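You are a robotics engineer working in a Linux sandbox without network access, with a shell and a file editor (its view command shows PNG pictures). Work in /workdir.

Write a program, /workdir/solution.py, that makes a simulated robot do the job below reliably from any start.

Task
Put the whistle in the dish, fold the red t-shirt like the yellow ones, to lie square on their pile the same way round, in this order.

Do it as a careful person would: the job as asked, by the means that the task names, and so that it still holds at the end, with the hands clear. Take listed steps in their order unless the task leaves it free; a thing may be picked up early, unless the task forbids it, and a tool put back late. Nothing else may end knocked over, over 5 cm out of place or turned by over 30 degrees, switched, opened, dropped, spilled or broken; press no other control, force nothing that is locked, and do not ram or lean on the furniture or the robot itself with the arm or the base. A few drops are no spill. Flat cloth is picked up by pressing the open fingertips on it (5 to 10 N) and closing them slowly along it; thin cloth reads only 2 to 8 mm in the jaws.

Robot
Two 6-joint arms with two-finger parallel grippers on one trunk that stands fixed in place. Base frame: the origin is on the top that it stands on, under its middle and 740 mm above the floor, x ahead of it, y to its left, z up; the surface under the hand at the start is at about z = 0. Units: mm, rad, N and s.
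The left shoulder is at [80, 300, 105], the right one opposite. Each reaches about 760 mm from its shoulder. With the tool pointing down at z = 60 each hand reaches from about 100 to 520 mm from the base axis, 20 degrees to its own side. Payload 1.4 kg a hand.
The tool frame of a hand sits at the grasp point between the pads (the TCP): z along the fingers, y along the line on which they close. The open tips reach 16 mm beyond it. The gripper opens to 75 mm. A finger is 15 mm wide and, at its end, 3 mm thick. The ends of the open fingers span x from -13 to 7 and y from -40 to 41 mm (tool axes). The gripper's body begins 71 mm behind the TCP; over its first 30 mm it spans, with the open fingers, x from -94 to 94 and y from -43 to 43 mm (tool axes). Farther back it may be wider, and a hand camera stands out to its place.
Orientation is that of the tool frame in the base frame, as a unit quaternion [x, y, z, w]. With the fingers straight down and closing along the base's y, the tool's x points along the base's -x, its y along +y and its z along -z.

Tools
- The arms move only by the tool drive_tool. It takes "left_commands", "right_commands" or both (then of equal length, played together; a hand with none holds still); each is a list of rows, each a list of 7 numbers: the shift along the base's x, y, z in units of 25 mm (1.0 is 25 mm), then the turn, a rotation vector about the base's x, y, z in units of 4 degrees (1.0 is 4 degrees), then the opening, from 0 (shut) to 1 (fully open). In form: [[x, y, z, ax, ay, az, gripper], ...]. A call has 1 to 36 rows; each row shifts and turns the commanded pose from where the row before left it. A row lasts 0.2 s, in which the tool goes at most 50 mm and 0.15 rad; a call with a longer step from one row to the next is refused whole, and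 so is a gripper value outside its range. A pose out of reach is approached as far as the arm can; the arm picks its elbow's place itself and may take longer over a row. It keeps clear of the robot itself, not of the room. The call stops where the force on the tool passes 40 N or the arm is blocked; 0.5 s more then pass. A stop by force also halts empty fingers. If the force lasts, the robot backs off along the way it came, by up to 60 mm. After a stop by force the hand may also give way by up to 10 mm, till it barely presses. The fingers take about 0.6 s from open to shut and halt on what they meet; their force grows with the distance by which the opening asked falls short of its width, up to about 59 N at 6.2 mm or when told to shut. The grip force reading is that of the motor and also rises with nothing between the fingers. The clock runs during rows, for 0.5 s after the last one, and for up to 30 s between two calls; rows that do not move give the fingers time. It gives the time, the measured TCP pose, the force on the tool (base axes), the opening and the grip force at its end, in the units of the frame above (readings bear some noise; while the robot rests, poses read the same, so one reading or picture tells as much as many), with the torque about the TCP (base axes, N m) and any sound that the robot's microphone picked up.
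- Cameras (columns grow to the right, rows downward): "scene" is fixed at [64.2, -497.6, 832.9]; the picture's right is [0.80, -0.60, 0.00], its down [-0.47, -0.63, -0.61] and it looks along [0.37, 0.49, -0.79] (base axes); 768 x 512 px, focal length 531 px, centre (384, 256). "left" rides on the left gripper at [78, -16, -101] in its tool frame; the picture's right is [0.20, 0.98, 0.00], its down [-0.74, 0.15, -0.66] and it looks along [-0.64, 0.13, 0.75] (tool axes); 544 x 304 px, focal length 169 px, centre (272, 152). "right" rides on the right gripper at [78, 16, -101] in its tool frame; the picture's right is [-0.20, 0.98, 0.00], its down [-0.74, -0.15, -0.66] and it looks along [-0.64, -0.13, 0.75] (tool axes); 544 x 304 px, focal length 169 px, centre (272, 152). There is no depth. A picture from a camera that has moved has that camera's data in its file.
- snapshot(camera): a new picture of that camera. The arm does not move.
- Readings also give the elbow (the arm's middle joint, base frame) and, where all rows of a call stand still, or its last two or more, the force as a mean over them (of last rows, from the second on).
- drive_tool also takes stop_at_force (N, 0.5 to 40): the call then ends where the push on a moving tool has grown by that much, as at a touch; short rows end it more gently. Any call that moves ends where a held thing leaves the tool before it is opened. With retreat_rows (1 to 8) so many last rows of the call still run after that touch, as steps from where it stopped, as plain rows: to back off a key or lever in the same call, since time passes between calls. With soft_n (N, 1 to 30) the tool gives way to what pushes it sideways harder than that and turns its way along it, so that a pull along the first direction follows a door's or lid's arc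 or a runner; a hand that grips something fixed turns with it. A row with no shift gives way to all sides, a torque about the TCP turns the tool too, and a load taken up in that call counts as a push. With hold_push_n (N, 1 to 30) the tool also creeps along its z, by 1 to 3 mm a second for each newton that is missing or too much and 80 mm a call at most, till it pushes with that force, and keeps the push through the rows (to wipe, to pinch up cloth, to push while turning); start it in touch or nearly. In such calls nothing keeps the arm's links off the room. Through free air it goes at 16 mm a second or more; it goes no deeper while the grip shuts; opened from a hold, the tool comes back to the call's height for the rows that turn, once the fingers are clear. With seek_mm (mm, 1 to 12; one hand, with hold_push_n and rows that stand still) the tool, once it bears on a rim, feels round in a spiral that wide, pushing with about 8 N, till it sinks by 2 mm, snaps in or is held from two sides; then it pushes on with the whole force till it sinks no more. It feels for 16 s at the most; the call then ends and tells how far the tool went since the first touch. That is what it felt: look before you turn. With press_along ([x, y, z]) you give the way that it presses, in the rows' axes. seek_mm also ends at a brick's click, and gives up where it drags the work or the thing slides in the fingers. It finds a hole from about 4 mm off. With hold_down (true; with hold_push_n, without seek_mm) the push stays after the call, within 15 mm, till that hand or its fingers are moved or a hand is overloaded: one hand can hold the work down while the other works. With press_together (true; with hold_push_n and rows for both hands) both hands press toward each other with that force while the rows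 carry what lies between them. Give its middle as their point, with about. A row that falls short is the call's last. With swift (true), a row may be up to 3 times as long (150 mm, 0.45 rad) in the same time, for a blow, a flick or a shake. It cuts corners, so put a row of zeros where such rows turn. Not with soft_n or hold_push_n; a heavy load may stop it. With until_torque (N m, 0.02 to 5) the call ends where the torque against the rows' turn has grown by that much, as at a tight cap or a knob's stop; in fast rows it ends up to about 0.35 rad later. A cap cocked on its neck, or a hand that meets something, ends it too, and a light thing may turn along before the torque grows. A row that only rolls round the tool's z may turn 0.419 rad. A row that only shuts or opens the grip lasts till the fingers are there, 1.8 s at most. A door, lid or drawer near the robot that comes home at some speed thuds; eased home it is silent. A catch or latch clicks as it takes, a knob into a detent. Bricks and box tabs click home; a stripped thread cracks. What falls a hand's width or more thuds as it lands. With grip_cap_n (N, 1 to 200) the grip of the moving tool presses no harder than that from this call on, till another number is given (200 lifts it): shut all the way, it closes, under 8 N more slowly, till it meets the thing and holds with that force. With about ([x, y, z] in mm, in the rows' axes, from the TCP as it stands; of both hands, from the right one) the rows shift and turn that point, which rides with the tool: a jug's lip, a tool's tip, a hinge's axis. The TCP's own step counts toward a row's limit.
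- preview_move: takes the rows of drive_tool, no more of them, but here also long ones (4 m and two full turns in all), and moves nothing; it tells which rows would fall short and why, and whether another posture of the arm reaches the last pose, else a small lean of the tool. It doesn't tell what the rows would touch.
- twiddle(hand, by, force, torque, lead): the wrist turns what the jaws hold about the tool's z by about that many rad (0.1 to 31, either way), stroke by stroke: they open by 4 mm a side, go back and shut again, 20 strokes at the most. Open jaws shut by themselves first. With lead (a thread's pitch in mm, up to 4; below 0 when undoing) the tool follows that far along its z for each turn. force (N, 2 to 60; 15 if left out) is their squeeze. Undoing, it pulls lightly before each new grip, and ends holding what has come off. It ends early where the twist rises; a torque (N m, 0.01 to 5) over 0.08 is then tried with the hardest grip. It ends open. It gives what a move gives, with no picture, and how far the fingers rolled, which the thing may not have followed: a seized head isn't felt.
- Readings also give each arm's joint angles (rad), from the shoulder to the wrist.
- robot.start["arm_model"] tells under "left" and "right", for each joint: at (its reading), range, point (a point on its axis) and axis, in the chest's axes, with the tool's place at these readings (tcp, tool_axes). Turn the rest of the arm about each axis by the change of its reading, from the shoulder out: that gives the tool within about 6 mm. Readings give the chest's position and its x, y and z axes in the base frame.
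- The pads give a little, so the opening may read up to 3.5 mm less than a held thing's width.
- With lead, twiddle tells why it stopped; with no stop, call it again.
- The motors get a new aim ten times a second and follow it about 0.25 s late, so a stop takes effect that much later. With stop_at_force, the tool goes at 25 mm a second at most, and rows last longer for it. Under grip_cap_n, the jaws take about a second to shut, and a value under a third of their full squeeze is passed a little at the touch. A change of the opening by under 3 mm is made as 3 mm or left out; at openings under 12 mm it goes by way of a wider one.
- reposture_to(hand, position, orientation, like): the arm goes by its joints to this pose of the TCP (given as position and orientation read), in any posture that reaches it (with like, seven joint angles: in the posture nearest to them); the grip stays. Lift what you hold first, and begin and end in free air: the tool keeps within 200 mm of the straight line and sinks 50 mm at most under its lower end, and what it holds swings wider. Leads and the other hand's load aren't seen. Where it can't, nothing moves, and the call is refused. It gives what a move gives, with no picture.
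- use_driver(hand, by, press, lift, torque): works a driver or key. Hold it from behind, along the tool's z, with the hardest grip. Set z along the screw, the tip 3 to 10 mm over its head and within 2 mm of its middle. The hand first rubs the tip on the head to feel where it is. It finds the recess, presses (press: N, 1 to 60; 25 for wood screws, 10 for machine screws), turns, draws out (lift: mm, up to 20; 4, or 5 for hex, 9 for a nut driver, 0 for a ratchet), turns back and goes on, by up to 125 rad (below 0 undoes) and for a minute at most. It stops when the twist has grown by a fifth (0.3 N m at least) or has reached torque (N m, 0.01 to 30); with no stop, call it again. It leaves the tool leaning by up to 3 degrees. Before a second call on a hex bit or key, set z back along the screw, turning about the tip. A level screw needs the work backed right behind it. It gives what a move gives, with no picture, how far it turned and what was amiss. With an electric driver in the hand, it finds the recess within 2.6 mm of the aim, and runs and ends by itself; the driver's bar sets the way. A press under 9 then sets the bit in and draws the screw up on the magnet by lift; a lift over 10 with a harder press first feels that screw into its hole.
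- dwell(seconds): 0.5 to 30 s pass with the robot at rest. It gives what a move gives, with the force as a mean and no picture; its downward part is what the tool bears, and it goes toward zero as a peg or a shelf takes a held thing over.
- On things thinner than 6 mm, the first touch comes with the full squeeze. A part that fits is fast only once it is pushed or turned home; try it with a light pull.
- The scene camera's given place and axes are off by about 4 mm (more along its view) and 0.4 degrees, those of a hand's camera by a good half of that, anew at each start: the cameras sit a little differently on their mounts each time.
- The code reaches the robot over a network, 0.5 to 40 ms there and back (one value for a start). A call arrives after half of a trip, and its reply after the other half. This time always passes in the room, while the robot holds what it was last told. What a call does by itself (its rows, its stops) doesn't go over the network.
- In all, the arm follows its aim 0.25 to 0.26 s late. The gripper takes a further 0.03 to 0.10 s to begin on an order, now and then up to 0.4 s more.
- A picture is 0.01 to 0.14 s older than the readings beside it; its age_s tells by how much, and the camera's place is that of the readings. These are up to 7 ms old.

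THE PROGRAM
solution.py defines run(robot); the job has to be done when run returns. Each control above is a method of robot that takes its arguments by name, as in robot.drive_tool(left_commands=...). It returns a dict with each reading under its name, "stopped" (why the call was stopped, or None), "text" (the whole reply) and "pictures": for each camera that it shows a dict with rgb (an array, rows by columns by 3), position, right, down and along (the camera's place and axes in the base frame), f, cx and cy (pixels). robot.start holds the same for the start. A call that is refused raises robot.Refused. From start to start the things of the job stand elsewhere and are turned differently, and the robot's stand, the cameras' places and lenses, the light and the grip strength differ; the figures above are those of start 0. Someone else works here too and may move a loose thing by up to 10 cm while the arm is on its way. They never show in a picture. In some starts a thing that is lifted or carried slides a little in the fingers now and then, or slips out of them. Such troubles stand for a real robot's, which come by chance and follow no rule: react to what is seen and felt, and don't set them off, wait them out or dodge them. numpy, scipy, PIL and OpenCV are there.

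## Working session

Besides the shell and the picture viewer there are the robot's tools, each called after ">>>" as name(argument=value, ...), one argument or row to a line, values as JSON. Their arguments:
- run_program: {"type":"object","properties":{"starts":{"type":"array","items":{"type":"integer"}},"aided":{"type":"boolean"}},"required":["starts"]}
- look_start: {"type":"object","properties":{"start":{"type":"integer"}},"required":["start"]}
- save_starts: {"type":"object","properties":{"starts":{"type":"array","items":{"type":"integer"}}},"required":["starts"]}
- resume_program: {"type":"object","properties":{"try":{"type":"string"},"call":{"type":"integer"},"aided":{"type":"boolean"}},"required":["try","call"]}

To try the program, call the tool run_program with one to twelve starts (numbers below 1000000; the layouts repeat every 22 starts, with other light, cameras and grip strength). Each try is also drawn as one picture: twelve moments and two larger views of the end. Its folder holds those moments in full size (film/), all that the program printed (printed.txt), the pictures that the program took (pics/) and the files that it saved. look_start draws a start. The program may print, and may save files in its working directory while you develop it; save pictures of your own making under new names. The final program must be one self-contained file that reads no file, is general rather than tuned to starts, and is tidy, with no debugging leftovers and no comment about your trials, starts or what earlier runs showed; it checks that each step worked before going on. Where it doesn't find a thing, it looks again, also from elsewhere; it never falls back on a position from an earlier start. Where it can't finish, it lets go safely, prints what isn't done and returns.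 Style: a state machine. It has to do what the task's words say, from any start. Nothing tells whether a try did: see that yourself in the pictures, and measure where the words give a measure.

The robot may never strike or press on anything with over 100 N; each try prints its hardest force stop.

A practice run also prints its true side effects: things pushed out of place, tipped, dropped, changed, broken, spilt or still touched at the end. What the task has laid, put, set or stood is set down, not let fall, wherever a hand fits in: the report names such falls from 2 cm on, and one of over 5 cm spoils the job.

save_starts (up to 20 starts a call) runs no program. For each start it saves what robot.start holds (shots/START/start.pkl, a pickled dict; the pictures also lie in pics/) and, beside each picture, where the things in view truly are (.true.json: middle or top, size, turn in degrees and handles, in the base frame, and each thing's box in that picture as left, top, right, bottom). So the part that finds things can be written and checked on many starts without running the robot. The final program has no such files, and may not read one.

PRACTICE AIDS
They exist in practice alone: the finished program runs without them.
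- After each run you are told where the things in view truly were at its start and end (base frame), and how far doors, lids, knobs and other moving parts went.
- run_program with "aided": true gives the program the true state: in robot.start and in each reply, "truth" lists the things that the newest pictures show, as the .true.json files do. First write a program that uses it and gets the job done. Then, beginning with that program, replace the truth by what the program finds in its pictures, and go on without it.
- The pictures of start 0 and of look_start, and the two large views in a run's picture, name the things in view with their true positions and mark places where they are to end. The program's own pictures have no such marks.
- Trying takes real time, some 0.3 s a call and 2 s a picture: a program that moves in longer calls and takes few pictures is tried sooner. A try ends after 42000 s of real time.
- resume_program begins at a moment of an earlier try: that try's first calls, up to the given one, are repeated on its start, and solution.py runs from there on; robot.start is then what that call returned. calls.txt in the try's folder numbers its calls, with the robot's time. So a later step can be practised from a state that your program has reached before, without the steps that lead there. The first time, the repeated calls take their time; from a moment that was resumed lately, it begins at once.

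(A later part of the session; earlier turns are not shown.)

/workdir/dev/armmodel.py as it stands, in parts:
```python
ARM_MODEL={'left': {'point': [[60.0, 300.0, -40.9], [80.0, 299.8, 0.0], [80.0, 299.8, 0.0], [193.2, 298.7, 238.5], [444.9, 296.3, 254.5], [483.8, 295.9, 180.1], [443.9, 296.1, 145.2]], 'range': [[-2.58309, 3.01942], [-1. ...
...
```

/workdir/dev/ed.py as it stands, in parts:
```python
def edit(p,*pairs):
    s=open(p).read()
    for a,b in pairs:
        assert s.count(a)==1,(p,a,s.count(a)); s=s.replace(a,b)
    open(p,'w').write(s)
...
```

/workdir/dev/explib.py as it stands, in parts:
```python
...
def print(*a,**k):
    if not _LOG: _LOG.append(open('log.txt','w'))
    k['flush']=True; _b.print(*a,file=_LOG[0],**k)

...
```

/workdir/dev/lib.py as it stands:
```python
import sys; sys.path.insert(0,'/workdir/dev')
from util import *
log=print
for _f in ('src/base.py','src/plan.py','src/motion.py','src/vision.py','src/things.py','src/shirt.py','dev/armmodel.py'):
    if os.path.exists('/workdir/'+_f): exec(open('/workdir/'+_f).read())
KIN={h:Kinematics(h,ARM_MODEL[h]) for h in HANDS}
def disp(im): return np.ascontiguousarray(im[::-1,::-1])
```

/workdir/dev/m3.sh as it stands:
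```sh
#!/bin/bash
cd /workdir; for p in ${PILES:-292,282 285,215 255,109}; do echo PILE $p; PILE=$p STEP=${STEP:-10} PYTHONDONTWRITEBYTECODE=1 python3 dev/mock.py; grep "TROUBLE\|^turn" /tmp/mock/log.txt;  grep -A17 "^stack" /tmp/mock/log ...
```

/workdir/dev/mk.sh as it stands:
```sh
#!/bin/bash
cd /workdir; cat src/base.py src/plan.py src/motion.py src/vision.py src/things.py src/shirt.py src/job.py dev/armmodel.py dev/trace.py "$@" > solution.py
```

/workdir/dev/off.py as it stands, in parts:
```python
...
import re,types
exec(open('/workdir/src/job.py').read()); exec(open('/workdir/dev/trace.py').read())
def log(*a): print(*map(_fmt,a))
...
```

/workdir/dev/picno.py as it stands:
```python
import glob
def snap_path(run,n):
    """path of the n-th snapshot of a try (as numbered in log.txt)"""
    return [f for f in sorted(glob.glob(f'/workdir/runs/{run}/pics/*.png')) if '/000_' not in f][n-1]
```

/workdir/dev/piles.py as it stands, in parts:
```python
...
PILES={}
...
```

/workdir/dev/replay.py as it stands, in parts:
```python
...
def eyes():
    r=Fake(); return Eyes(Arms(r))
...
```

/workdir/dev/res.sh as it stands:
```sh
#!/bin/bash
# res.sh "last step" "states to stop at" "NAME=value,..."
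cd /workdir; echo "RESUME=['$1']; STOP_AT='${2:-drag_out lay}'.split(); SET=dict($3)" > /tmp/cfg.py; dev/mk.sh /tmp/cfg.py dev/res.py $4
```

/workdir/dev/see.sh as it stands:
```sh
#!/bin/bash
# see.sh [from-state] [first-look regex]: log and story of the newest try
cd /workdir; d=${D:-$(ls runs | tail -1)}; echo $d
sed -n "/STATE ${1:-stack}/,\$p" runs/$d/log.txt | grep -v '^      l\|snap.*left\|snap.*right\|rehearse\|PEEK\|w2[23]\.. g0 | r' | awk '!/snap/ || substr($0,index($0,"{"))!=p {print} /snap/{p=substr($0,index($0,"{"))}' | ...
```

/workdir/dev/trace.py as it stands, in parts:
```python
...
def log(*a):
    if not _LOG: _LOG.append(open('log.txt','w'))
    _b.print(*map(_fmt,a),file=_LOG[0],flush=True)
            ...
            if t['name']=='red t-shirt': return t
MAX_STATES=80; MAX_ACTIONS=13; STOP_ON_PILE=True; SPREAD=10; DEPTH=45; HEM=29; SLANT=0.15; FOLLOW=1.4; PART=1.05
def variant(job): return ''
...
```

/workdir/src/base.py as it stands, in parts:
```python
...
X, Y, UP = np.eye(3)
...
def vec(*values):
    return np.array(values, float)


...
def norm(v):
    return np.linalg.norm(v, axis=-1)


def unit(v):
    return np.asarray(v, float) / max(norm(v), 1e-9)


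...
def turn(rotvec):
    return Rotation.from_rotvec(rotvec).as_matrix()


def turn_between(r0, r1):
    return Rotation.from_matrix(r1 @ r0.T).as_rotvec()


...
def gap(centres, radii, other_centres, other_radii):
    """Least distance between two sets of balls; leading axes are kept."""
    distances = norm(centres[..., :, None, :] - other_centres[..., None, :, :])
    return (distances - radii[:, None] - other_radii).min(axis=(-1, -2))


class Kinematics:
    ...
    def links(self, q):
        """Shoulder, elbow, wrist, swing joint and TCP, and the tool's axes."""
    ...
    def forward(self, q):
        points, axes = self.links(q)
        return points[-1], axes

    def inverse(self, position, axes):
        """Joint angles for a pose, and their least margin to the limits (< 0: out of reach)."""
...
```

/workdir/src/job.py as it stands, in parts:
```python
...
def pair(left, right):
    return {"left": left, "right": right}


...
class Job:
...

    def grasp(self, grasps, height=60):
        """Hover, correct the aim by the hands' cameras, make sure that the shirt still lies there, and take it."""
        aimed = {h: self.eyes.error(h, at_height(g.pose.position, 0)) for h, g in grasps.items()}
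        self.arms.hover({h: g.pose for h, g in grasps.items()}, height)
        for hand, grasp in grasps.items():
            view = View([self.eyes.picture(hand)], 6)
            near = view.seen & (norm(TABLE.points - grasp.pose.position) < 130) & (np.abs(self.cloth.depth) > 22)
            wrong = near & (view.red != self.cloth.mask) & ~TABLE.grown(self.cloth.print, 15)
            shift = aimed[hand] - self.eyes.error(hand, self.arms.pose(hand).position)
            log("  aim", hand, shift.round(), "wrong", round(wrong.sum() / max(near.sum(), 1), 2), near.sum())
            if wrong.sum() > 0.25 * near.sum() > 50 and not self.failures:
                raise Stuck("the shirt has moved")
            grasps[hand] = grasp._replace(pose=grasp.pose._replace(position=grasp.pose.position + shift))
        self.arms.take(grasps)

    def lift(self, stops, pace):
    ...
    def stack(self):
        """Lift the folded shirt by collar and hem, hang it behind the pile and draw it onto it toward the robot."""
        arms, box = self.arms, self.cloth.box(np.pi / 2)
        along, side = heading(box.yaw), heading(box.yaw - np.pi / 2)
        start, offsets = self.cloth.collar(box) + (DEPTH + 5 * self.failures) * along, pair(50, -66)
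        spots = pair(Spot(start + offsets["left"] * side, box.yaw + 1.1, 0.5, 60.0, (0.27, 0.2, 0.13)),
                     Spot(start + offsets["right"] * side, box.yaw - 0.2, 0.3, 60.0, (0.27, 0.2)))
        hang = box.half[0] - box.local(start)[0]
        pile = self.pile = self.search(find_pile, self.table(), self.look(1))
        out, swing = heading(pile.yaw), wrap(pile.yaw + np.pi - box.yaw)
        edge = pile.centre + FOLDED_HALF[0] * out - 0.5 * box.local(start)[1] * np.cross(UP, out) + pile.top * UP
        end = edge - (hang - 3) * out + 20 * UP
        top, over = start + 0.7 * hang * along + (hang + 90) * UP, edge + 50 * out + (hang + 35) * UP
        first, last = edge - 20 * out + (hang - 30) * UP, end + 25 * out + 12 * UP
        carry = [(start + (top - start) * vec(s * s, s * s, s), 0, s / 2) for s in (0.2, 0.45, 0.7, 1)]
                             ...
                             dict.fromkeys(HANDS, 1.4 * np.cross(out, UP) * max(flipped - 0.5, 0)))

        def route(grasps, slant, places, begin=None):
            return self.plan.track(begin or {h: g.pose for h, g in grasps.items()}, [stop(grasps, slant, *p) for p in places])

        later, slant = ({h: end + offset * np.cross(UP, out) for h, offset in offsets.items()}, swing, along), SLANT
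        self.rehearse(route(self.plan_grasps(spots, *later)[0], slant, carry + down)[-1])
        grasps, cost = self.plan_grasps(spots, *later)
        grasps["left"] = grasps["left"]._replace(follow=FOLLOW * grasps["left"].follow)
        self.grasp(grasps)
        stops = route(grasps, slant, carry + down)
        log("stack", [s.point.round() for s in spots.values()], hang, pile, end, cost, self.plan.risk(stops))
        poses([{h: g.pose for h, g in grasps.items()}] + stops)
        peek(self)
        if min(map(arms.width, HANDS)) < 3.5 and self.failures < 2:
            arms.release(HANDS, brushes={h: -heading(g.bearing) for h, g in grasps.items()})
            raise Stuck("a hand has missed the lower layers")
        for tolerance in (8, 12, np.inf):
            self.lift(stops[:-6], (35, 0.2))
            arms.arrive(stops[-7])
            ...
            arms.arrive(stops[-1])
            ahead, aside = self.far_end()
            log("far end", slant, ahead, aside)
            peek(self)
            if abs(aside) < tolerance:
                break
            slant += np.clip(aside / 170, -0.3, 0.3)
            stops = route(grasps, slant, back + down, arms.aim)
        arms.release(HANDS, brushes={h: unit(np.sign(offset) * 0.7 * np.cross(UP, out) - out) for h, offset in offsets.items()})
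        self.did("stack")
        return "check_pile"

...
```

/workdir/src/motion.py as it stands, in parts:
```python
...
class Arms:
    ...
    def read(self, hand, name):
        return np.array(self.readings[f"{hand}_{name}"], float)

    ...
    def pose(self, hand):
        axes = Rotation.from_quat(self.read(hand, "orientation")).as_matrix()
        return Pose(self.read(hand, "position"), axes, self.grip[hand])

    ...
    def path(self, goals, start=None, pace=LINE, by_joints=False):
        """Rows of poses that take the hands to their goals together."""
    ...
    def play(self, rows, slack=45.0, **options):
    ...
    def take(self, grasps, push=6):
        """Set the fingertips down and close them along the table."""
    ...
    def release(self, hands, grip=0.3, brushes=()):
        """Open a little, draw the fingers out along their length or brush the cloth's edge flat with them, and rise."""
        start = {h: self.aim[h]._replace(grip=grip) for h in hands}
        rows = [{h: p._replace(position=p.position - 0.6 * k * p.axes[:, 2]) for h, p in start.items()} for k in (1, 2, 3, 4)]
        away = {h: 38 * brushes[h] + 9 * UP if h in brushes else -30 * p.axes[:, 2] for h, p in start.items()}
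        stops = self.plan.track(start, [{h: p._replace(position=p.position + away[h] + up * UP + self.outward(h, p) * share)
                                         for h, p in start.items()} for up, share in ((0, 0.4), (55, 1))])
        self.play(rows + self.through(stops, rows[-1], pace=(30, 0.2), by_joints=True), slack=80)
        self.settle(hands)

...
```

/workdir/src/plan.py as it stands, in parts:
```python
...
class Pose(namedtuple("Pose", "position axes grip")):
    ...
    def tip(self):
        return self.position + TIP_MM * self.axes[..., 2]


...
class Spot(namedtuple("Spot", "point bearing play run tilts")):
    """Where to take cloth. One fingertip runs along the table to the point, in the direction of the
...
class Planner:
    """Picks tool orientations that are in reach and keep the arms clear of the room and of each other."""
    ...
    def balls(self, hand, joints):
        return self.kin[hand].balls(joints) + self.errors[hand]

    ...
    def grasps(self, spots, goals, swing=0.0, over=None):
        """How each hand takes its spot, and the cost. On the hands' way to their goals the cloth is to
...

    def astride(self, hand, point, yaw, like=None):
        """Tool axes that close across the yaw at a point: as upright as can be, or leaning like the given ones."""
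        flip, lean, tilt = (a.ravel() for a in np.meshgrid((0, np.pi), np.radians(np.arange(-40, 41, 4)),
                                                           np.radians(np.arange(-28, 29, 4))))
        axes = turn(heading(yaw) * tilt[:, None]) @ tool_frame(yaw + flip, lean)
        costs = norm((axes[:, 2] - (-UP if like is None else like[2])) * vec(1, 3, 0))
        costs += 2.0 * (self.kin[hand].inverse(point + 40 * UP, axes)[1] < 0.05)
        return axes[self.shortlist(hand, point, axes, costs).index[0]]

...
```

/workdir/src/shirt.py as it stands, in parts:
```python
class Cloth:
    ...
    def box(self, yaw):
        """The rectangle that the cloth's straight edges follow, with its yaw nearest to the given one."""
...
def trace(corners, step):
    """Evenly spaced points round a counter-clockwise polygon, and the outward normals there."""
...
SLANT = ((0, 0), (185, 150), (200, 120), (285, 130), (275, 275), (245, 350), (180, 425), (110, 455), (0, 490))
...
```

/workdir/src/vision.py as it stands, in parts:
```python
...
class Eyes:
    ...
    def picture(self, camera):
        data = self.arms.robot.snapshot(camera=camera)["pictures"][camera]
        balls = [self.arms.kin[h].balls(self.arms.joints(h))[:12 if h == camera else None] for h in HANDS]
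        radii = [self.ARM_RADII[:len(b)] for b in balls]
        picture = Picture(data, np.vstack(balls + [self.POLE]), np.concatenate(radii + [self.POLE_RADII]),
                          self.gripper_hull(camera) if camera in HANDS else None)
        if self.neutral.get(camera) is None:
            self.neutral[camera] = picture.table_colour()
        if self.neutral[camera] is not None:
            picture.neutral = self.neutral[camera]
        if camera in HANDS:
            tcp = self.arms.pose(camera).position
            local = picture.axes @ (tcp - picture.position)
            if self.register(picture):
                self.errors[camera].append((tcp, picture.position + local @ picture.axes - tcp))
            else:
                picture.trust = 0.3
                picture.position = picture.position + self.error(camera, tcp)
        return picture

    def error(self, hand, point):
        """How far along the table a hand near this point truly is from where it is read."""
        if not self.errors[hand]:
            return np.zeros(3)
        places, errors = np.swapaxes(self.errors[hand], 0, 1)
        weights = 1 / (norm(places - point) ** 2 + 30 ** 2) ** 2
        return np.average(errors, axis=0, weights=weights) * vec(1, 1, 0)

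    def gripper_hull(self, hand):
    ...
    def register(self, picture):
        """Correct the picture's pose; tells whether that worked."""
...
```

```bash
cd /workdir && cat > /tmp/e.py <<'E'
from ed import *
edit('src/vision.py',
("""            tcp = self.arms.pose(camera).position
            local = picture.axes @ (tcp - picture.position)
            if self.register(picture):
                self.errors[camera].append((tcp, picture.position + local @ picture.axes - tcp))
""","""            tcp, axes = self.arms.pose(camera).position, picture.axes
            local = axes @ (tcp - picture.position)
            if self.register(picture):
                self.errors[camera].append((tcp, picture.position + local @ picture.axes - tcp,
                                            turn_between(axes.T, picture.axes.T)))
"""),
('''    def error(self, hand, point):
        """How far along the table a hand near this point truly is from where it is read."""
        if not self.errors[hand]:
            return np.zeros(3)
        places, errors = np.swapaxes(self.errors[hand], 0, 1)
        weights = 1 / (norm(places - point) ** 2 + 30 ** 2) ** 2
        return np.average(errors, axis=0, weights=weights) * vec(1, 1, 0)
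''','''    def misreading(self, hand, point):
        """The shift and the turn by which a hand near this point truly differs from how it is read."""
        if not self.errors[hand]:
            return np.zeros((2, 3))
        known = np.array(self.errors[hand])
        return np.average(known[:, 1:], axis=0, weights=1 / (norm(known[:, 0] - point) ** 2 + 30 ** 2) ** 2)

    def error(self, hand, point):
        return self.misreading(hand, point)[0] * vec(1, 1, 0)
'''))
edit('src/job.py',
("""    def grasp(self, grasps, height=60):""","""    def grasp(self, grasps, height=60, push=6):"""),
("""            shift = aimed[hand] - self.eyes.error(hand, self.arms.pose(hand).position)
            log("  aim", hand, shift.round(), "wrong",""","""            error, twist = self.eyes.misreading(hand, self.arms.pose(hand).position)
            shift = (aimed[hand] - error) * vec(1, 1, 0)
            log("  aim", hand, shift.round(), np.degrees(twist).round(), "wrong","""),
("""            grasps[hand] = grasp._replace(pose=grasp.pose._replace(position=grasp.pose.position + shift))
        self.arms.take(grasps)
""","""            grasps[hand] = self.plan.corrected(hand, grasp, shift, -twist)
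        self.arms.take(grasps, push)
"""),
("""pair(50, -66)
        spots = pair(Spot(start + offsets["left"] * side, box.yaw + 1.1, 0.5, 60.0, (0.27, 0.2, 0.13)),
                     Spot(start + offsets["right"] * side, box.yaw - 0.2, 0.3, 60.0, (0.27, 0.2)))""",
"""pair(48, -64)
        spots = pair(Spot(start + offsets["left"] * side, box.yaw + 1.0, 0.5, 72.0, (0.17, 0.12)),
                     Spot(start + offsets["right"] * side, box.yaw - 0.2, 0.3, 72.0, (0.21, 0.15)))"""),
("""        grasps["left"] = grasps["left"]._replace(follow=FOLLOW * grasps["left"].follow)
        self.grasp(grasps)
""","""        grasps["left"] = grasps["left"]._replace(follow=FOLLOW * grasps["left"].follow)
        self.grasp(grasps, push=9)
        arms.play([arms.aim], grip_cap_n=45)
"""))
edit('src/plan.py',
("""    def astride(self""","""    def corrected(self, hand, grasp, shift, twist):
        \"\"\"A grasp shifted, and turned by as much of a rotation vector as the arm can reach.\"\"\"
        position = grasp.pose.position + shift
        for share in (1, 0.7, 0.4, 0):
            axes = turn(share * twist) @ grasp.pose.axes
            if all(self.kin[hand].inverse(position + step, axes)[1] > 0 for step in (20 * UP, grasp.follow)):
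                break
        return grasp._replace(pose=Pose(position, axes, grasp.pose.grip))

    def astride(self"""))
edit('src/motion.py',("38 * brushes[h] + 9 * UP","38 * brushes[h] + 9 * UP"))
edit('src/job.py',("brushes={h: unit(np.sign(offset) * 0.7 * np.cross(UP, out) - out) for","brushes={h: 1.3 * unit(np.sign(offset) * 0.7 * np.cross(UP, out) - out) for"))
edit('dev/trace.py',("DEPTH=45; HEM=29; SLANT=0.15; FOLLOW=1.4","DEPTH=58; HEM=38; SLANT=0.15; FOLLOW=1.1"))
E
PYTHONPATH=dev python3 /tmp/e.py; sed -i 's/job.eyes.errors=L\[.errors.\];/job.eyes.errors={h:[(tuple(e)+(np.zeros(3),))[:3] for e in v] for h,v in L["errors"].items()};/' dev/off.py; dev/res.sh "second side" "" ""; dev/m3.sh
```

```text
PILE 292,282
turn [[321,-29,0],[183,-22,-0]] {left:[310,-396,20] right:[150,-386,20]} [17.96,305,0] 1.35 0.15
stack [[285,-76,0],[174,-69,0]] 171 <290,279 0d 222x190> [236,279,70] 0.71 0.38
      l [316,-92,10] z[-0.30,-0.20,-0.90] y[-0.90,0.40,0.20] r [158,-100,12] z[0.10,0.20,-1] y[0.40,0.90,0.20]
      l [288,-70,52] z[-0.20,-0.10,-1] y[-0.80,0.60,0.10] r [170,-66,53] z[0.20,0.30,-0.90] y[0.70,0.70,0.30]
      l [295,43,253] z[0.20,-0.40,-0.90] y[-0.40,0.80,-0.50] r [178,50,271] z[0.30,0.80,-0.40] y[-0.10,0.50,0.90]
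      l [455,329,191] z[0.40,-0.10,-0.90] y[-0.90,-0,-0.40] r [454,213,209] z[0.30,0.90,-0.30] y[-0.90,0.20,-0.30]
      l [244,329,70] z[0.20,0,-1] y[-0.40,0.90,-0] r [226,213,70] z[-0,0.60,-0.80] y[-0.90,-0.40,-0.30]
PILE 285,215
turn [[321,-29,0],[183,-22,-0]] {left:[310,-396,20] right:[150,-386,20]} [17.29,294,0] 1.37 0.04
stack [[286,-78,0],[174,-72,0]] 171 <284,209 0d 225x195> [229,209,70] 0.71 0.30
      l [317,-94,10] z[-0.30,-0.20,-0.90] y[-0.90,0.40,0.20] r [159,-103,12] z[0.10,0.20,-1] y[0.40,0.90,0.20]
      l [289,-72,52] z[-0.20,-0.10,-1] y[-0.80,0.60,0.10] r [171,-69,53] z[0.20,0.30,-0.90] y[0.70,0.70,0.30]
      l [295,41,254] z[0.20,-0.40,-0.90] y[-0.30,0.80,-0.40] r [179,48,272] z[0.30,0.90,-0.30] y[-0.10,0.40,0.90]
      l [448,259,192] z[0.40,0.10,-0.90] y[-0.90,0,-0.40] r [448,143,210] z[0.40,0.90,-0.20] y[-0.90,0.30,-0.30]
      l [237,259,70] z[0.50,0.10,-0.90] y[-0.30,0.90,-0.10] r [219,143,70] z[0.10,0.60,-0.80] y[-0.80,-0.40,-0.40]
PILE 255,109
MOCK step 10 call 33: arms 22 (row 15/17) pile 59 self 17
MOCK step 11 call 54: arms 59 (row 0/5) pile 49 self -4
MOCK step 11 call 55: arms 37 (row 11/12) pile 37 self -2
Not done: the red t-shirt does not lie neatly folded on the pile.
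turn [[320,-59,0],[182,-50,-0]] {left:[310,-425,20] right:[150,-416,20]} [12.34,213,0] 2.00 1.08
TROUBLE the red shirt is not in sight @far_end>__init__
stack [[285,-184,0],[173,-178,0]] 171 <256,100 0d 220x198> [202,100,70] 2.32 0.48
      l [317,-194,9] z[-0.30,-0.60,-0.80] y[0.90,-0.30,-0.10] r [164,-211,12] z[0.60,0,-0.80] y[0.20,0.90,0.20]
      l [287,-178,52] z[-0.30,-0.60,-0.70] y[0.80,-0.50,0] r [170,-174,53] z[0.50,0.20,-0.80] y[0.10,0.90,0.30]
      l [294,-65,254] z[0,-0.60,-0.80] y[0.30,-0.80,0.60] r [178,-58,272] z[0.30,0.80,-0.60] y[-0.10,0.60,0.80]
      l [421,150,192] z[0.40,-0.10,-0.90] y[0.90,0,0.40] r [420,34,210] z[0.20,0.80,-0.60] y[-1,0.10,-0.10]
      l [209,150,70] z[0.60,0,-0.80] y[0.40,-0.90,0.20] r [191,33,70] z[-0.20,0.50,-0.80] y[-1,-0.10,0.20]
```

>>> resume_program(
  try="043_start153",
  call=150,
  aided=true,
)

```text
start 153: the program ran to its end; ended at 350 s after 107 calls; force stops 0; side effects: none; picture: runs/050_start153/film.png
truly, at the start (base frame, mm): whistle middle [483.0, 165.0, 11.0], turned 97.0 degrees; dish top [510.0, 302.0, 4.0], turned 168.0 degrees; red t-shirt middle [359.0, -272.0, 28.0], its own corners (two of the hem, then the upper outer ends) [[376.0, -214.0, 36.0], [385.0, -271.0, 1.0], [338.0, -322.0, 1.0], [343.0, -165.0, 15.0]], the middle of its top edge [300.0, -259.0, 2.0], 20% lying open; folded yellow t-shirt middle [292.0, 282.0, 39.0], turned 92.0 degrees; folded yellow t-shirt middle [286.0, 284.0, 18.0], turned 91.0 degrees; laundry board middle [291.0, 284.0, 4.0], turned 92.0 degrees; dish middle [510.0, 302.0, 9.0], turned 168.0 degrees
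truly, at the end (base frame, mm): whistle middle [523.0, 301.0, 15.0], turned -13.0 degrees; dish top [510.0, 302.0, 4.0], turned 168.0 degrees; red t-shirt middle [318.0, 286.0, 68.0], its own corners (two of the hem, then the upper outer ends) [[178.0, 234.0, 58.0], [273.0, 366.0, 61.0], [308.0, 264.0, 57.0], [336.0, 309.0, 69.0]], the middle of its top edge [227.0, 285.0, 56.0], 27% lying open; folded yellow t-shirt middle [292.0, 282.0, 39.0], turned 92.0 degrees
Not done: the red t-shirt does not lie neatly folded on the pile.
```

```bash
cd /workdir && dev/see.sh stack half
```

```text
050_start153
STATE stack
[44] snap 28 scene {own_corners:[[175,-98,23],[296,-64,24],[190,-10,15],[258,24,6]] neck:[230,-111,2] lies_open:0.30 top_z:43}
[50] w244 t294.4 | l [313, -84, 82] F[-1, 1, 0] w74.0 g0 | r [158, -102, 90] F[0, 1, 0] w74.4 g0 
  aim left [-1,1,-0] [1,1,-1] wrong 0 3535
  aim right [-0,0,0] [1,-1,1] wrong 0 3654
[53] w251 t296.5 | l [312, -88, 38] F[0, 0, 1] w74.0 g0 | r [157, -101, 28] F[-1, 0, 1] w74.4 g0 
[54] w298 t299.9 | l [289, -83, 24] F[2, 1, 6] w5.2 g51 | r [170, -68, 20] F[0, -2, 7] w4.0 g51 
[55] w310 t300.7 | l [289, -83, 24] F[3, 0, 6] w5.2 g51 | r [170, -68, 20] F[-1, -3, 7] w4.0 g51 
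stack [[278,-70,0],[167,-61,0]] 175 <296,278 0d 220x188> [238,281,70] 0.71 0.35
[56] snap 35 scene {own_corners:[[187,-72,15],[296,-68,7],[197,-1,22],[264,22,6]] neck:[220,-106,2] lies_open:0.26 top_z:43}
[59] w340 t302.4 | l [274, -53, 63] F[0, 0, -1] w4.8 g51 | r [168, -66, 73] F[1, 1, -1] w4.0 g51 
[60] w421 t308.3 | l [452, 330, 214] F[2, 0, 2] w4.8 g51 | r [461, 189, 223] F[2, 1, 1] w3.6 g51 
[61] w431 t309.0 | l [454, 332, 210] F[-1, 0, 0] w4.8 g51 | r [461, 196, 208] F[-2, -2, -2] w3.6 g51 
[62] w444 t310.0 | l [454, 332, 209] F[1, 0, 1] w4.8 g51 | r [463, 197, 221] F[-3, -2, -1] w3.6 g51 
[63] snap 38 scene {own_corners:[[449,212,235],[456,345,199],[463,264,124],[471,313,102]] neck:[472,268,220] lies_open:0.12 top_z:249}
[66] w499 t313.1 | l [241, 342, 84] F[2, 0, 2] w4.4 g51 | r [240, 196, 83] F[2, 1, 1] w3.2 g51 
[67] w516 t314.0 | l [243, 337, 85] F[1, 1, 1] w4.4 g50 | r [231, 199, 83] F[1, 2, 0] w3.2 g51 
[68] snap 41 scene {own_corners:[[217,221,82],[259,342,77],[321,263,60],[343,314,71]] neck:[220,275,58] lies_open:0.23 top_z:112}
far end 0.15 114 39
[69] snap 42 scene {own_corners:[[217,221,82],[259,341,77],[321,263,60],[343,314,71]] neck:[220,275,58] lies_open:0.23 top_z:112}
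[72] w547 t315.7 | l [280, 334, 119] F[-1, 0, -2] w4.4 g51 | r [256, 194, 126] F[-1, 0, -2] w3.2 g51 
[73] w586 t318.6 | l [458, 328, 206] F[-1, 0, 0] w4.4 g51 | r [457, 200, 244] F[0, 0, 0] w3.2 g51 
[74] w598 t319.5 | l [455, 332, 197] F[2, 0, 1] w4.4 g51 | r [458, 203, 234] F[0, 0, 0] w3.2 g51 
[75] snap 45 scene {own_corners:[[443,221,246],[458,345,183],[443,251,125],[453,305,104]] neck:[446,263,203] lies_open:0.10 top_z:255}
[78] w643 t322.5 | l [261, 331, 94] F[0, 0, -1] w4.4 g51 | r [218, 206, 98] F[1, 0, 0] w3.2 g51 
[79] w657 t323.5 | l [254, 333, 83] F[2, 0, 2] w4.4 g51 | r [218, 204, 86] F[1, 1, 0] w3.2 g51 
[80] w668 t324.2 | l [254, 333, 83] F[1, 1, 0] w4.4 g51 | r [217, 203, 82] F[1, 1, 1] w3.2 g51 
[81] snap 48 scene {own_corners:[[204,223,88],[272,339,78],[310,263,58],[340,313,68]] neck:[222,274,64] lies_open:0.23 top_z:111}
far end 0.38 114 30
[85] w696 t325.8 | l [293, 328, 122] F[-1, -1, 0] w4.4 g51 | r [241, 207, 137] F[1, 0, -2] w3.2 g50 
[86] w737 t329.0 | l [452, 334, 197] F[1, 0, 1] w4.0 g51 | r [456, 210, 256] F[-2, -2, -2] w3.2 g51 
[87] w747 t329.9 | l [453, 327, 190] F[1, 1, 0] w4.0 g51 | r [465, 205, 242] F[3, 3, 1] w3.2 g51 
[88] snap 52 scene {own_corners:[[449,223,255],[456,344,176],[448,254,121],[461,306,103]] neck:[449,264,211] lies_open:0.11 top_z:264}
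[91] w794 t333.1 | l [264, 333, 88] F[2, -1, 1] w4.0 g51 | r [211, 208, 100] F[1, -1, 0] w3.2 g52 
[92] w810 t334.0 | l [261, 330, 85] F[1, 1, 0] w4.0 g51 | r [206, 207, 89] F[0, -1, 1] w3.2 g51 
[93] w823 t334.7 | l [260, 330, 84] F[1, 1, 0] w4.0 g52 | r [205, 207, 84] F[1, -1, 2] w3.2 g51 
[94] snap 55 scene {own_corners:[[192,228,91],[279,338,81],[307,264,57],[335,308,68]] neck:[222,275,64] lies_open:0.23 top_z:113}
far end 0.55 113 24
[95] snap 56 scene {own_corners:[[192,227,91],[279,338,81],[306,264,57],[335,308,68]] neck:[222,275,64] lies_open:0.23 top_z:113}
STATE check_pile
[100] snap 59 scene {own_corners:[[178,234,58],[273,366,61],[308,264,57],[336,309,69]] neck:[227,285,56] lies_open:0.27 top_z:111}
ON PILE <307,300 -13d 177x214> <296,278 0d 220x188> [[7.53,11.89],[-64,52],[-14.80,-32],[-41,8.01]] [23,29] 0.88 True
LOOK 3 call 106 [stack] hem right 0.00 area 35200 print 2825 hidden 0.00 trust [1,1,1,1,1,1]
```

View /workdir/dev/m0.png

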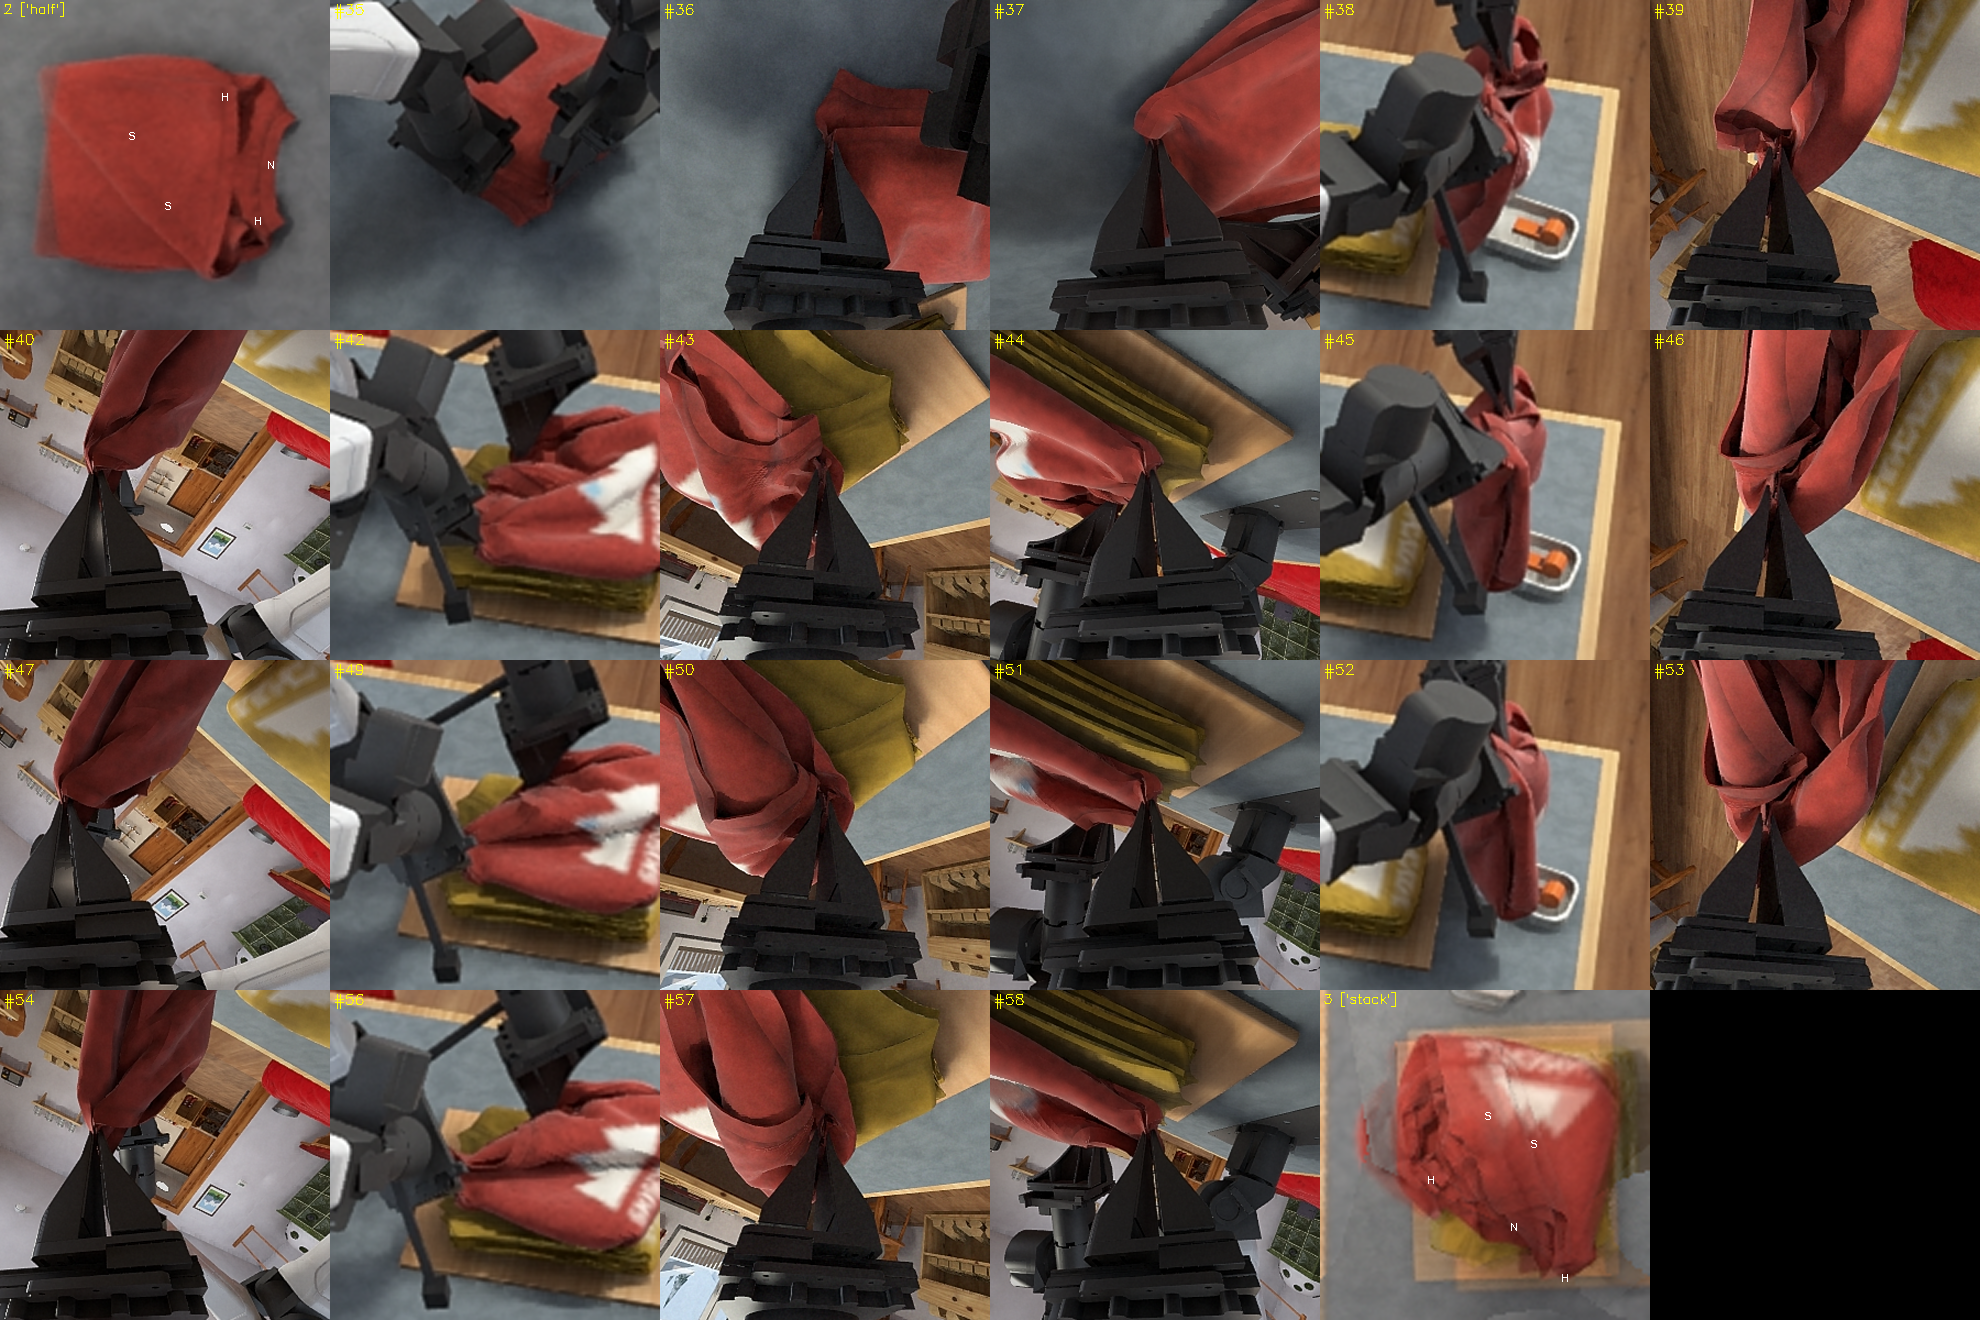

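```bash
cd /workdir && cat dev/piles.py | head -20; python3 dev/piles.py; cat dev/full.py
```

```text
import json,glob,numpy as np
PILES={}
for k in range(22):
    for f in glob.glob(f'/workdir/shots/{k}/pics/*.true.json'):
        T=json.load(open(f)); T=T if isinstance(T,list) else T.get('things',T)
        for t in T:
            if t['name']=='folded yellow t-shirt' and t['centre'][2]>30: PILES[k]=(t['centre'][0],t['centre'][1],np.radians(t['yaw']-90))
"""full.py RUNDIR n1 n2 ...: whole hand pictures, scene pictures cropped round the hands"""
exec(open('/workdir/dev/lib.py').read())
from picno import snap_path
ims=[]; d=sys.argv[1]
for n in map(int,sys.argv[2:]):
    c=load_pic(snap_path(d,n)); im=c['rgb'][...,::-1].copy()
    if im.shape[0]>400:
        st=json.load(open(f'/workdir/runs/{d}/state_{n:03d}.json')); m=(vec(*st['left_position'])+vec(*st['right_position']))/2; m[2]*=.65
        u,v=np.clip(project(c,m+vec(*eval(os.environ.get('OFF','0,0,0'))))[0].astype(int),(190,106),(768-190,512-106)); im=im[v-106:v+106,u-190:u+190]
    im=cv2.resize(im,(653,365),interpolation=cv2.INTER_CUBIC); cv2.putText(im,f"#{n}",(3,14),0,.5,(0,255,255),1); ims.append(im)
montage(ims,3,'/workdir/dev/m0.png')
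```

```bash
cd /workdir && D=048_start153 dev/see.sh stack half >/dev/null
```

```text
(no output)
```

View /workdir/dev/m0.png

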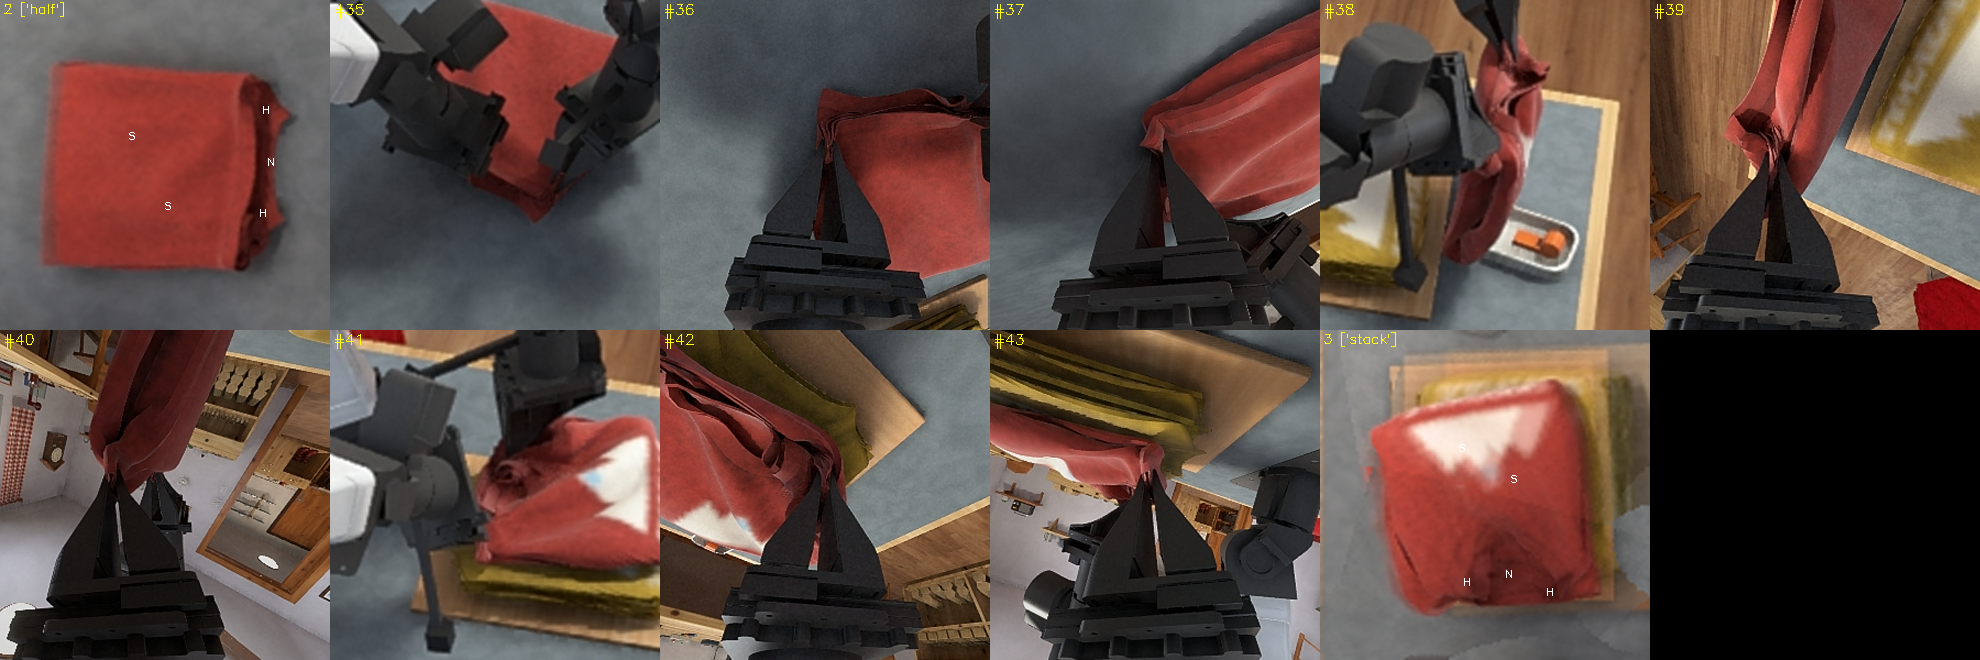

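```bash
cd /workdir && cat > /tmp/t8.py <<'E'
import sys; sys.path.insert(0,'/workdir/dev')
exec(open('/workdir/dev/lib.py').read())
from piles import PILES
for k,(x,y,a) in sorted(PILES.items(),key=lambda t:t[1][1]):
    print(k,round(x),round(y),round(np.degrees(a)),'near',round(x-114),'r at u=35,60,85:',[round(np.hypot(x-114-60-np.sin(a)*u,y+u-300-114*np.sin(a))) for u in (35,60,85)])
P=Planner(ARM_MODEL); kin=P.kin['left']; print(kin.low,kin.high)
rng=np.random.default_rng(0); q=rng.uniform(kin.low+.03,kin.high-.03,(600000,6)); q[:,0]=0; q[:,1]=rng.uniform(kin.low[1]+.03,0.5,len(q)); q[:,3]=kin.high[3]-.03-np.abs(rng.normal(0,.1,len(q))); q[:,4]=rng.normal(0,.25,len(q))
p,a=kin.forward(q); tip=p+16*a[:,:,2]; r=norm(tip[:,:2])
for z in (100,140,180,220,260,300):
    m=np.flatnonzero((np.abs(tip[:,2]-z)<5)&(tip[:,0]>0)&(r<200)); 
    c=gap(kin.balls(q[m])[:,13:],P.RADII[13:],kin.balls(q[m])[:,:6],P.RADII[:6])
    for lim in (-15,0,12):
        mm=m[c>lim]; i=mm[r[mm].argmin()]; print(z,lim,round(r[i]),q[i].round(2),a[i,:,2].round(2))
E
python3 /tmp/t8.py
```

```text
9 255 109 -6 near 141 r at u=35,60,85: [167, 148, 130]
3 262 121 2 near 148 r at u=35,60,85: [172, 150, 130]
10 281 125 10 near 167 r at u=35,60,85: [189, 166, 143]
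15 285 182 -7 near 171 r at u=35,60,85: [134, 126, 123]
13 309 186 5 near 195 r at u=35,60,85: [159, 145, 133]
8 282 194 -11 near 168 r at u=35,60,85: [125, 122, 124]
4 289 207 1 near 175 r at u=35,60,85: [129, 119, 114]
14 292 208 -3 near 178 r at u=35,60,85: [130, 124, 122]
17 299 209 -8 near 185 r at u=35,60,85: [136, 134, 137]
12 288 210 6 near 174 r at u=35,60,85: [129, 116, 106]
11 304 216 11 near 190 r at u=35,60,85: [142, 127, 116]
1 280 222 -6 near 166 r at u=35,60,85: [114, 112, 116]
7 293 225 -1 near 179 r at u=35,60,85: [126, 121, 121]
19 301 232 -3 near 187 r at u=35,60,85: [132, 130, 133]
0 282 242 -4 near 168 r at u=35,60,85: [111, 113, 119]
16 296 243 -1 near 182 r at u=35,60,85: [124, 123, 127]
6 288 255 2 near 174 r at u=35,60,85: [114, 112, 117]
18 302 257 1 near 188 r at u=35,60,85: [128, 128, 133]
2 292 261 -7 near 178 r at u=35,60,85: [123, 130, 142]
5 291 261 0 near 177 r at u=35,60,85: [117, 119, 126]
20 309 268 -2 near 195 r at u=35,60,85: [136, 141, 149]
21 292 282 2 near 178 r at u=35,60,85: [118, 122, 131]
[-3.01942    -1.53589     0.6402     -1.53589    -1.53588633 -2.05949   ] [2.58309    2.05949    3.05433    1.53589    1.53589367 2.05949   ]
100 -15 149 [ 0.   -1.37  2.76  1.47  0.95 -0.79] [ 0.16 -0.81 -0.56]
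100 0 182 [ 0.   -0.36  2.62  1.3   0.88 -0.58] [-0.26 -0.77 -0.58]
100 12 182 [ 0.   -0.36  2.62  1.3   0.88 -0.58] [-0.26 -0.77 -0.58]
140 -15 172 [ 0.   -1.2   2.52  1.49  0.78 -1.01] [ 0.24 -0.7  -0.67]
140 0 172 [ 0.   -1.2   2.52  1.49  0.78 -1.01] [ 0.24 -0.7  -0.67]
140 12 199 [ 0.   -1.14  2.43  1.48  0.61 -0.82] [ 0.3  -0.58 -0.76]
180 -15 182 [ 0.   -0.99  2.35  1.48  0.81 -0.85] [ 0.2  -0.73 -0.66]
180 0 182 [ 0.   -0.99  2.35  1.48  0.81 -0.85] [ 0.2  -0.73 -0.66]
180 12 182 [ 0.   -0.99  2.35  1.48  0.81 -0.85] [ 0.2  -0.73 -0.66]
220 -15 179 [ 0.   -1.44  2.25  1.46  0.67 -1.17] [ 0.6  -0.62 -0.5 ]
220 0 179 [ 0.   -1.44  2.25  1.46  0.67 -1.17] [ 0.6  -0.62 -0.5 ]
220 12 179 [ 0.   -1.44  2.25  1.46  0.67 -1.17] [ 0.6  -0.62 -0.5 ]
260 -15 161 [ 0.   -1.49  1.98  1.48  0.86 -0.16] [ 0.6  -0.76 -0.26]
260 0 161 [ 0.   -1.49  1.98  1.48  0.86 -0.16] [ 0.6  -0.76 -0.26]
260 12 161 [ 0.   -1.49  1.98  1.48  0.86 -0.16] [ 0.6  -0.76 -0.26]
300 -15 147 [ 0.   -1.43  2.03  1.48  0.82 -1.66] [ 0.59 -0.73 -0.33]
300 0 147 [ 0.   -1.43  2.03  1.48  0.82 -1.66] [ 0.59 -0.73 -0.33]
300 12 147 [ 0.   -1.43  2.03  1.48  0.82 -1.66] [ 0.59 -0.73 -0.33]
```

```bash
cd /workdir && sed -i 's/tip=p+16\*a\[:,:,2\];/tip=p+16*a[:,:,2]-kin.base;/; s/^for k,(x,y,a) in sorted.*/for k,(x,y,a) in []:/' /tmp/t8.py && python3 /tmp/t8.py; grep -il "fold.end" dev/* dev/old/* 2>/dev/null | head; ls dev/old; ls runs | sed 's/_start.*//' | uniq -c | tr '\n' ' '
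```

```text
[-3.01942    -1.53589     0.6402     -1.53589    -1.53588633 -2.05949   ] [2.58309    2.05949    3.05433    1.53589    1.53589367 2.05949   ]
100 -15 67 [ 0.   -0.98  2.35  1.5  -0.12  0.33] [ 0.26  0.12 -0.96]
100 0 78 [ 0.   -0.38  2.26  1.5   0.16 -0.05] [-0.23 -0.16 -0.96]
100 12 91 [ 0.   -0.39  2.21  1.49  0.12 -0.15] [-0.17 -0.12 -0.98]
140 -15 56 [ 0.   -1.49  2.3   1.51  0.01  0.41] [ 0.74 -0.01 -0.68]
140 0 67 [ 0.   -1.4   2.28  1.5  -0.05  0.51] [ 0.7   0.05 -0.72]
140 12 78 [ 0.   -1.37  2.28  1.5   0.3  -0.13] [ 0.64 -0.3  -0.71]
180 -15 48 [ 0.   -1.49  2.15  1.5  -0.    0.16] [ 0.83  0.   -0.56]
180 0 48 [ 0.   -1.49  2.15  1.5  -0.    0.16] [ 0.83  0.   -0.56]
180 12 51 [ 0.   -1.5   2.14  1.5  -0.07 -0.51] [ 0.84  0.07 -0.54]
220 -15 36 [ 0.   -1.49  1.99  1.5   0.03  0.13] [ 0.91 -0.03 -0.42]
220 0 36 [ 0.   -1.49  1.99  1.5   0.03  0.13] [ 0.91 -0.03 -0.42]
220 12 36 [ 0.   -1.49  1.99  1.5   0.03  0.13] [ 0.91 -0.03 -0.42]
260 -15 18 [ 0.   -1.5   1.84  1.5   0.01  0.02] [ 0.96 -0.01 -0.26]
260 0 18 [ 0.   -1.5   1.84  1.5   0.01  0.02] [ 0.96 -0.01 -0.26]
260 12 18 [ 0.   -1.5   1.84  1.5   0.01  0.02] [ 0.96 -0.01 -0.26]
300 -15 2 [ 0.   -1.5   1.72  1.48 -0.1  -0.41] [ 0.99  0.1  -0.13]
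300 0 2 [ 0.   -1.5   1.72  1.48 -0.1  -0.41] [ 0.99  0.1  -0.13]
300 12 2 [ 0.   -1.5   1.72  1.48 -0.1  -0.41] [ 0.99  0.1  -0.13]
base.py
exp5lib.py
motion.py
plan.py
src_040
src_042
src_043
src_046
      1 003       1 004       3 005      12 006       4 007       1 008       4 009       1 010       1 011       1 012       1 013       1 014       1 015       1 016       1 017       1 018       1 019       1 020       1 021       1 022       1 023       1 024       1 025       1 026       1 027       1 028       1 029       1 030       1 031       1 032       1 033       1 034       1 035       1 036       1 037      12 038      12 039      12 040       6 041      12 042      12 043       1 044       1 045       1 046       1 047       1 048       1 049       1 050 
```

```bash
cd /workdir && cp -r src dev/old/src_050 && cat > /tmp/t8.py <<'E'
import sys; sys.path.insert(0,'/workdir/dev')
exec(open('/workdir/dev/lib.py').read())
P=Planner(ARM_MODEL); kin=P.kin['left']
rng=np.random.default_rng(0); q=rng.uniform(kin.low+.03,kin.high-.03,(900000,6)); q[:,0]=0; q[:,1]=rng.uniform(-1.3,0,len(q)); q[:,2]=rng.uniform(1.2,2.6,len(q)); q[:,3]=kin.high[3]-.03-np.abs(rng.normal(0,.02,len(q))); q[:,4]=0; q[:,5]=rng.choice([-1.57,-1,0,1,1.57,2.0],len(q))
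pts,a=kin.links(q); tip=pts[-1]+16*a[:,:,2]-kin.base; r=norm(tip[:,:2]); sw=pts[-2][:,0]-kin.base[0]
for z in (180,220,250):
  for roll in (0,-1,-1.57,2.0):
    out=[]
    for lim in (15,5,-20):
        m=np.flatnonzero((np.abs(tip[:,2]-z)<3)&(sw>lim)&(q[:,5]==roll)); i=m[r[m].argmin()]; b=kin.balls(q[i])
        out.append(f'{lim}: r{r[i]:.0f} gap{gap(b[13:],P.RADII[13:],b[:6],P.RADII[:6]):.0f} lean{a[i,0,2]:.2f}')
    print(z,roll,*out,sep=' | ')
E
python3 /tmp/t8.py
```

```text
180 | 0 | 15: r82 gap15 lean0.56 | 5: r78 gap14 lean0.59 | -20: r69 gap11 lean0.66
180 | -1 | 15: r102 gap51 lean0.55 | 5: r98 gap48 lean0.57 | -20: r89 gap44 lean0.65
180 | -1.57 | 15: r119 gap58 lean0.52 | 5: r115 gap54 lean0.55 | -20: r105 gap48 lean0.63
180 | 2.0 | 15: r130 gap49 lean0.51 | 5: r126 gap46 lean0.53 | -20: r116 gap40 lean0.62
220 | 0 | 15: r96 gap31 lean0.63 | 5: r91 gap30 lean0.65 | -20: r79 gap28 lean0.71
220 | -1 | 15: r115 gap89 lean0.61 | 5: r109 gap85 lean0.63 | -20: r98 gap78 lean0.69
220 | -1.57 | 15: r130 gap97 lean0.59 | 5: r125 gap93 lean0.61 | -20: r113 gap86 lean0.68
220 | 2.0 | 15: r140 gap78 lean0.57 | 5: r135 gap76 lean0.60 | -20: r122 gap67 lean0.66
250 | 0 | 15: r106 gap43 lean0.67 | 5: r101 gap42 lean0.69 | -20: r88 gap40 lean0.75
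250 | -1 | 15: r124 gap117 lean0.66 | 5: r117 gap115 lean0.68 | -20: r104 gap108 lean0.73
250 | -1.57 | 15: r138 gap119 lean0.63 | 5: r133 gap118 lean0.66 | -20: r119 gap112 lean0.71
250 | 2.0 | 15: r148 gap99 lean0.62 | 5: r142 gap97 lean0.64 | -20: r127 gap88 lean0.70
```

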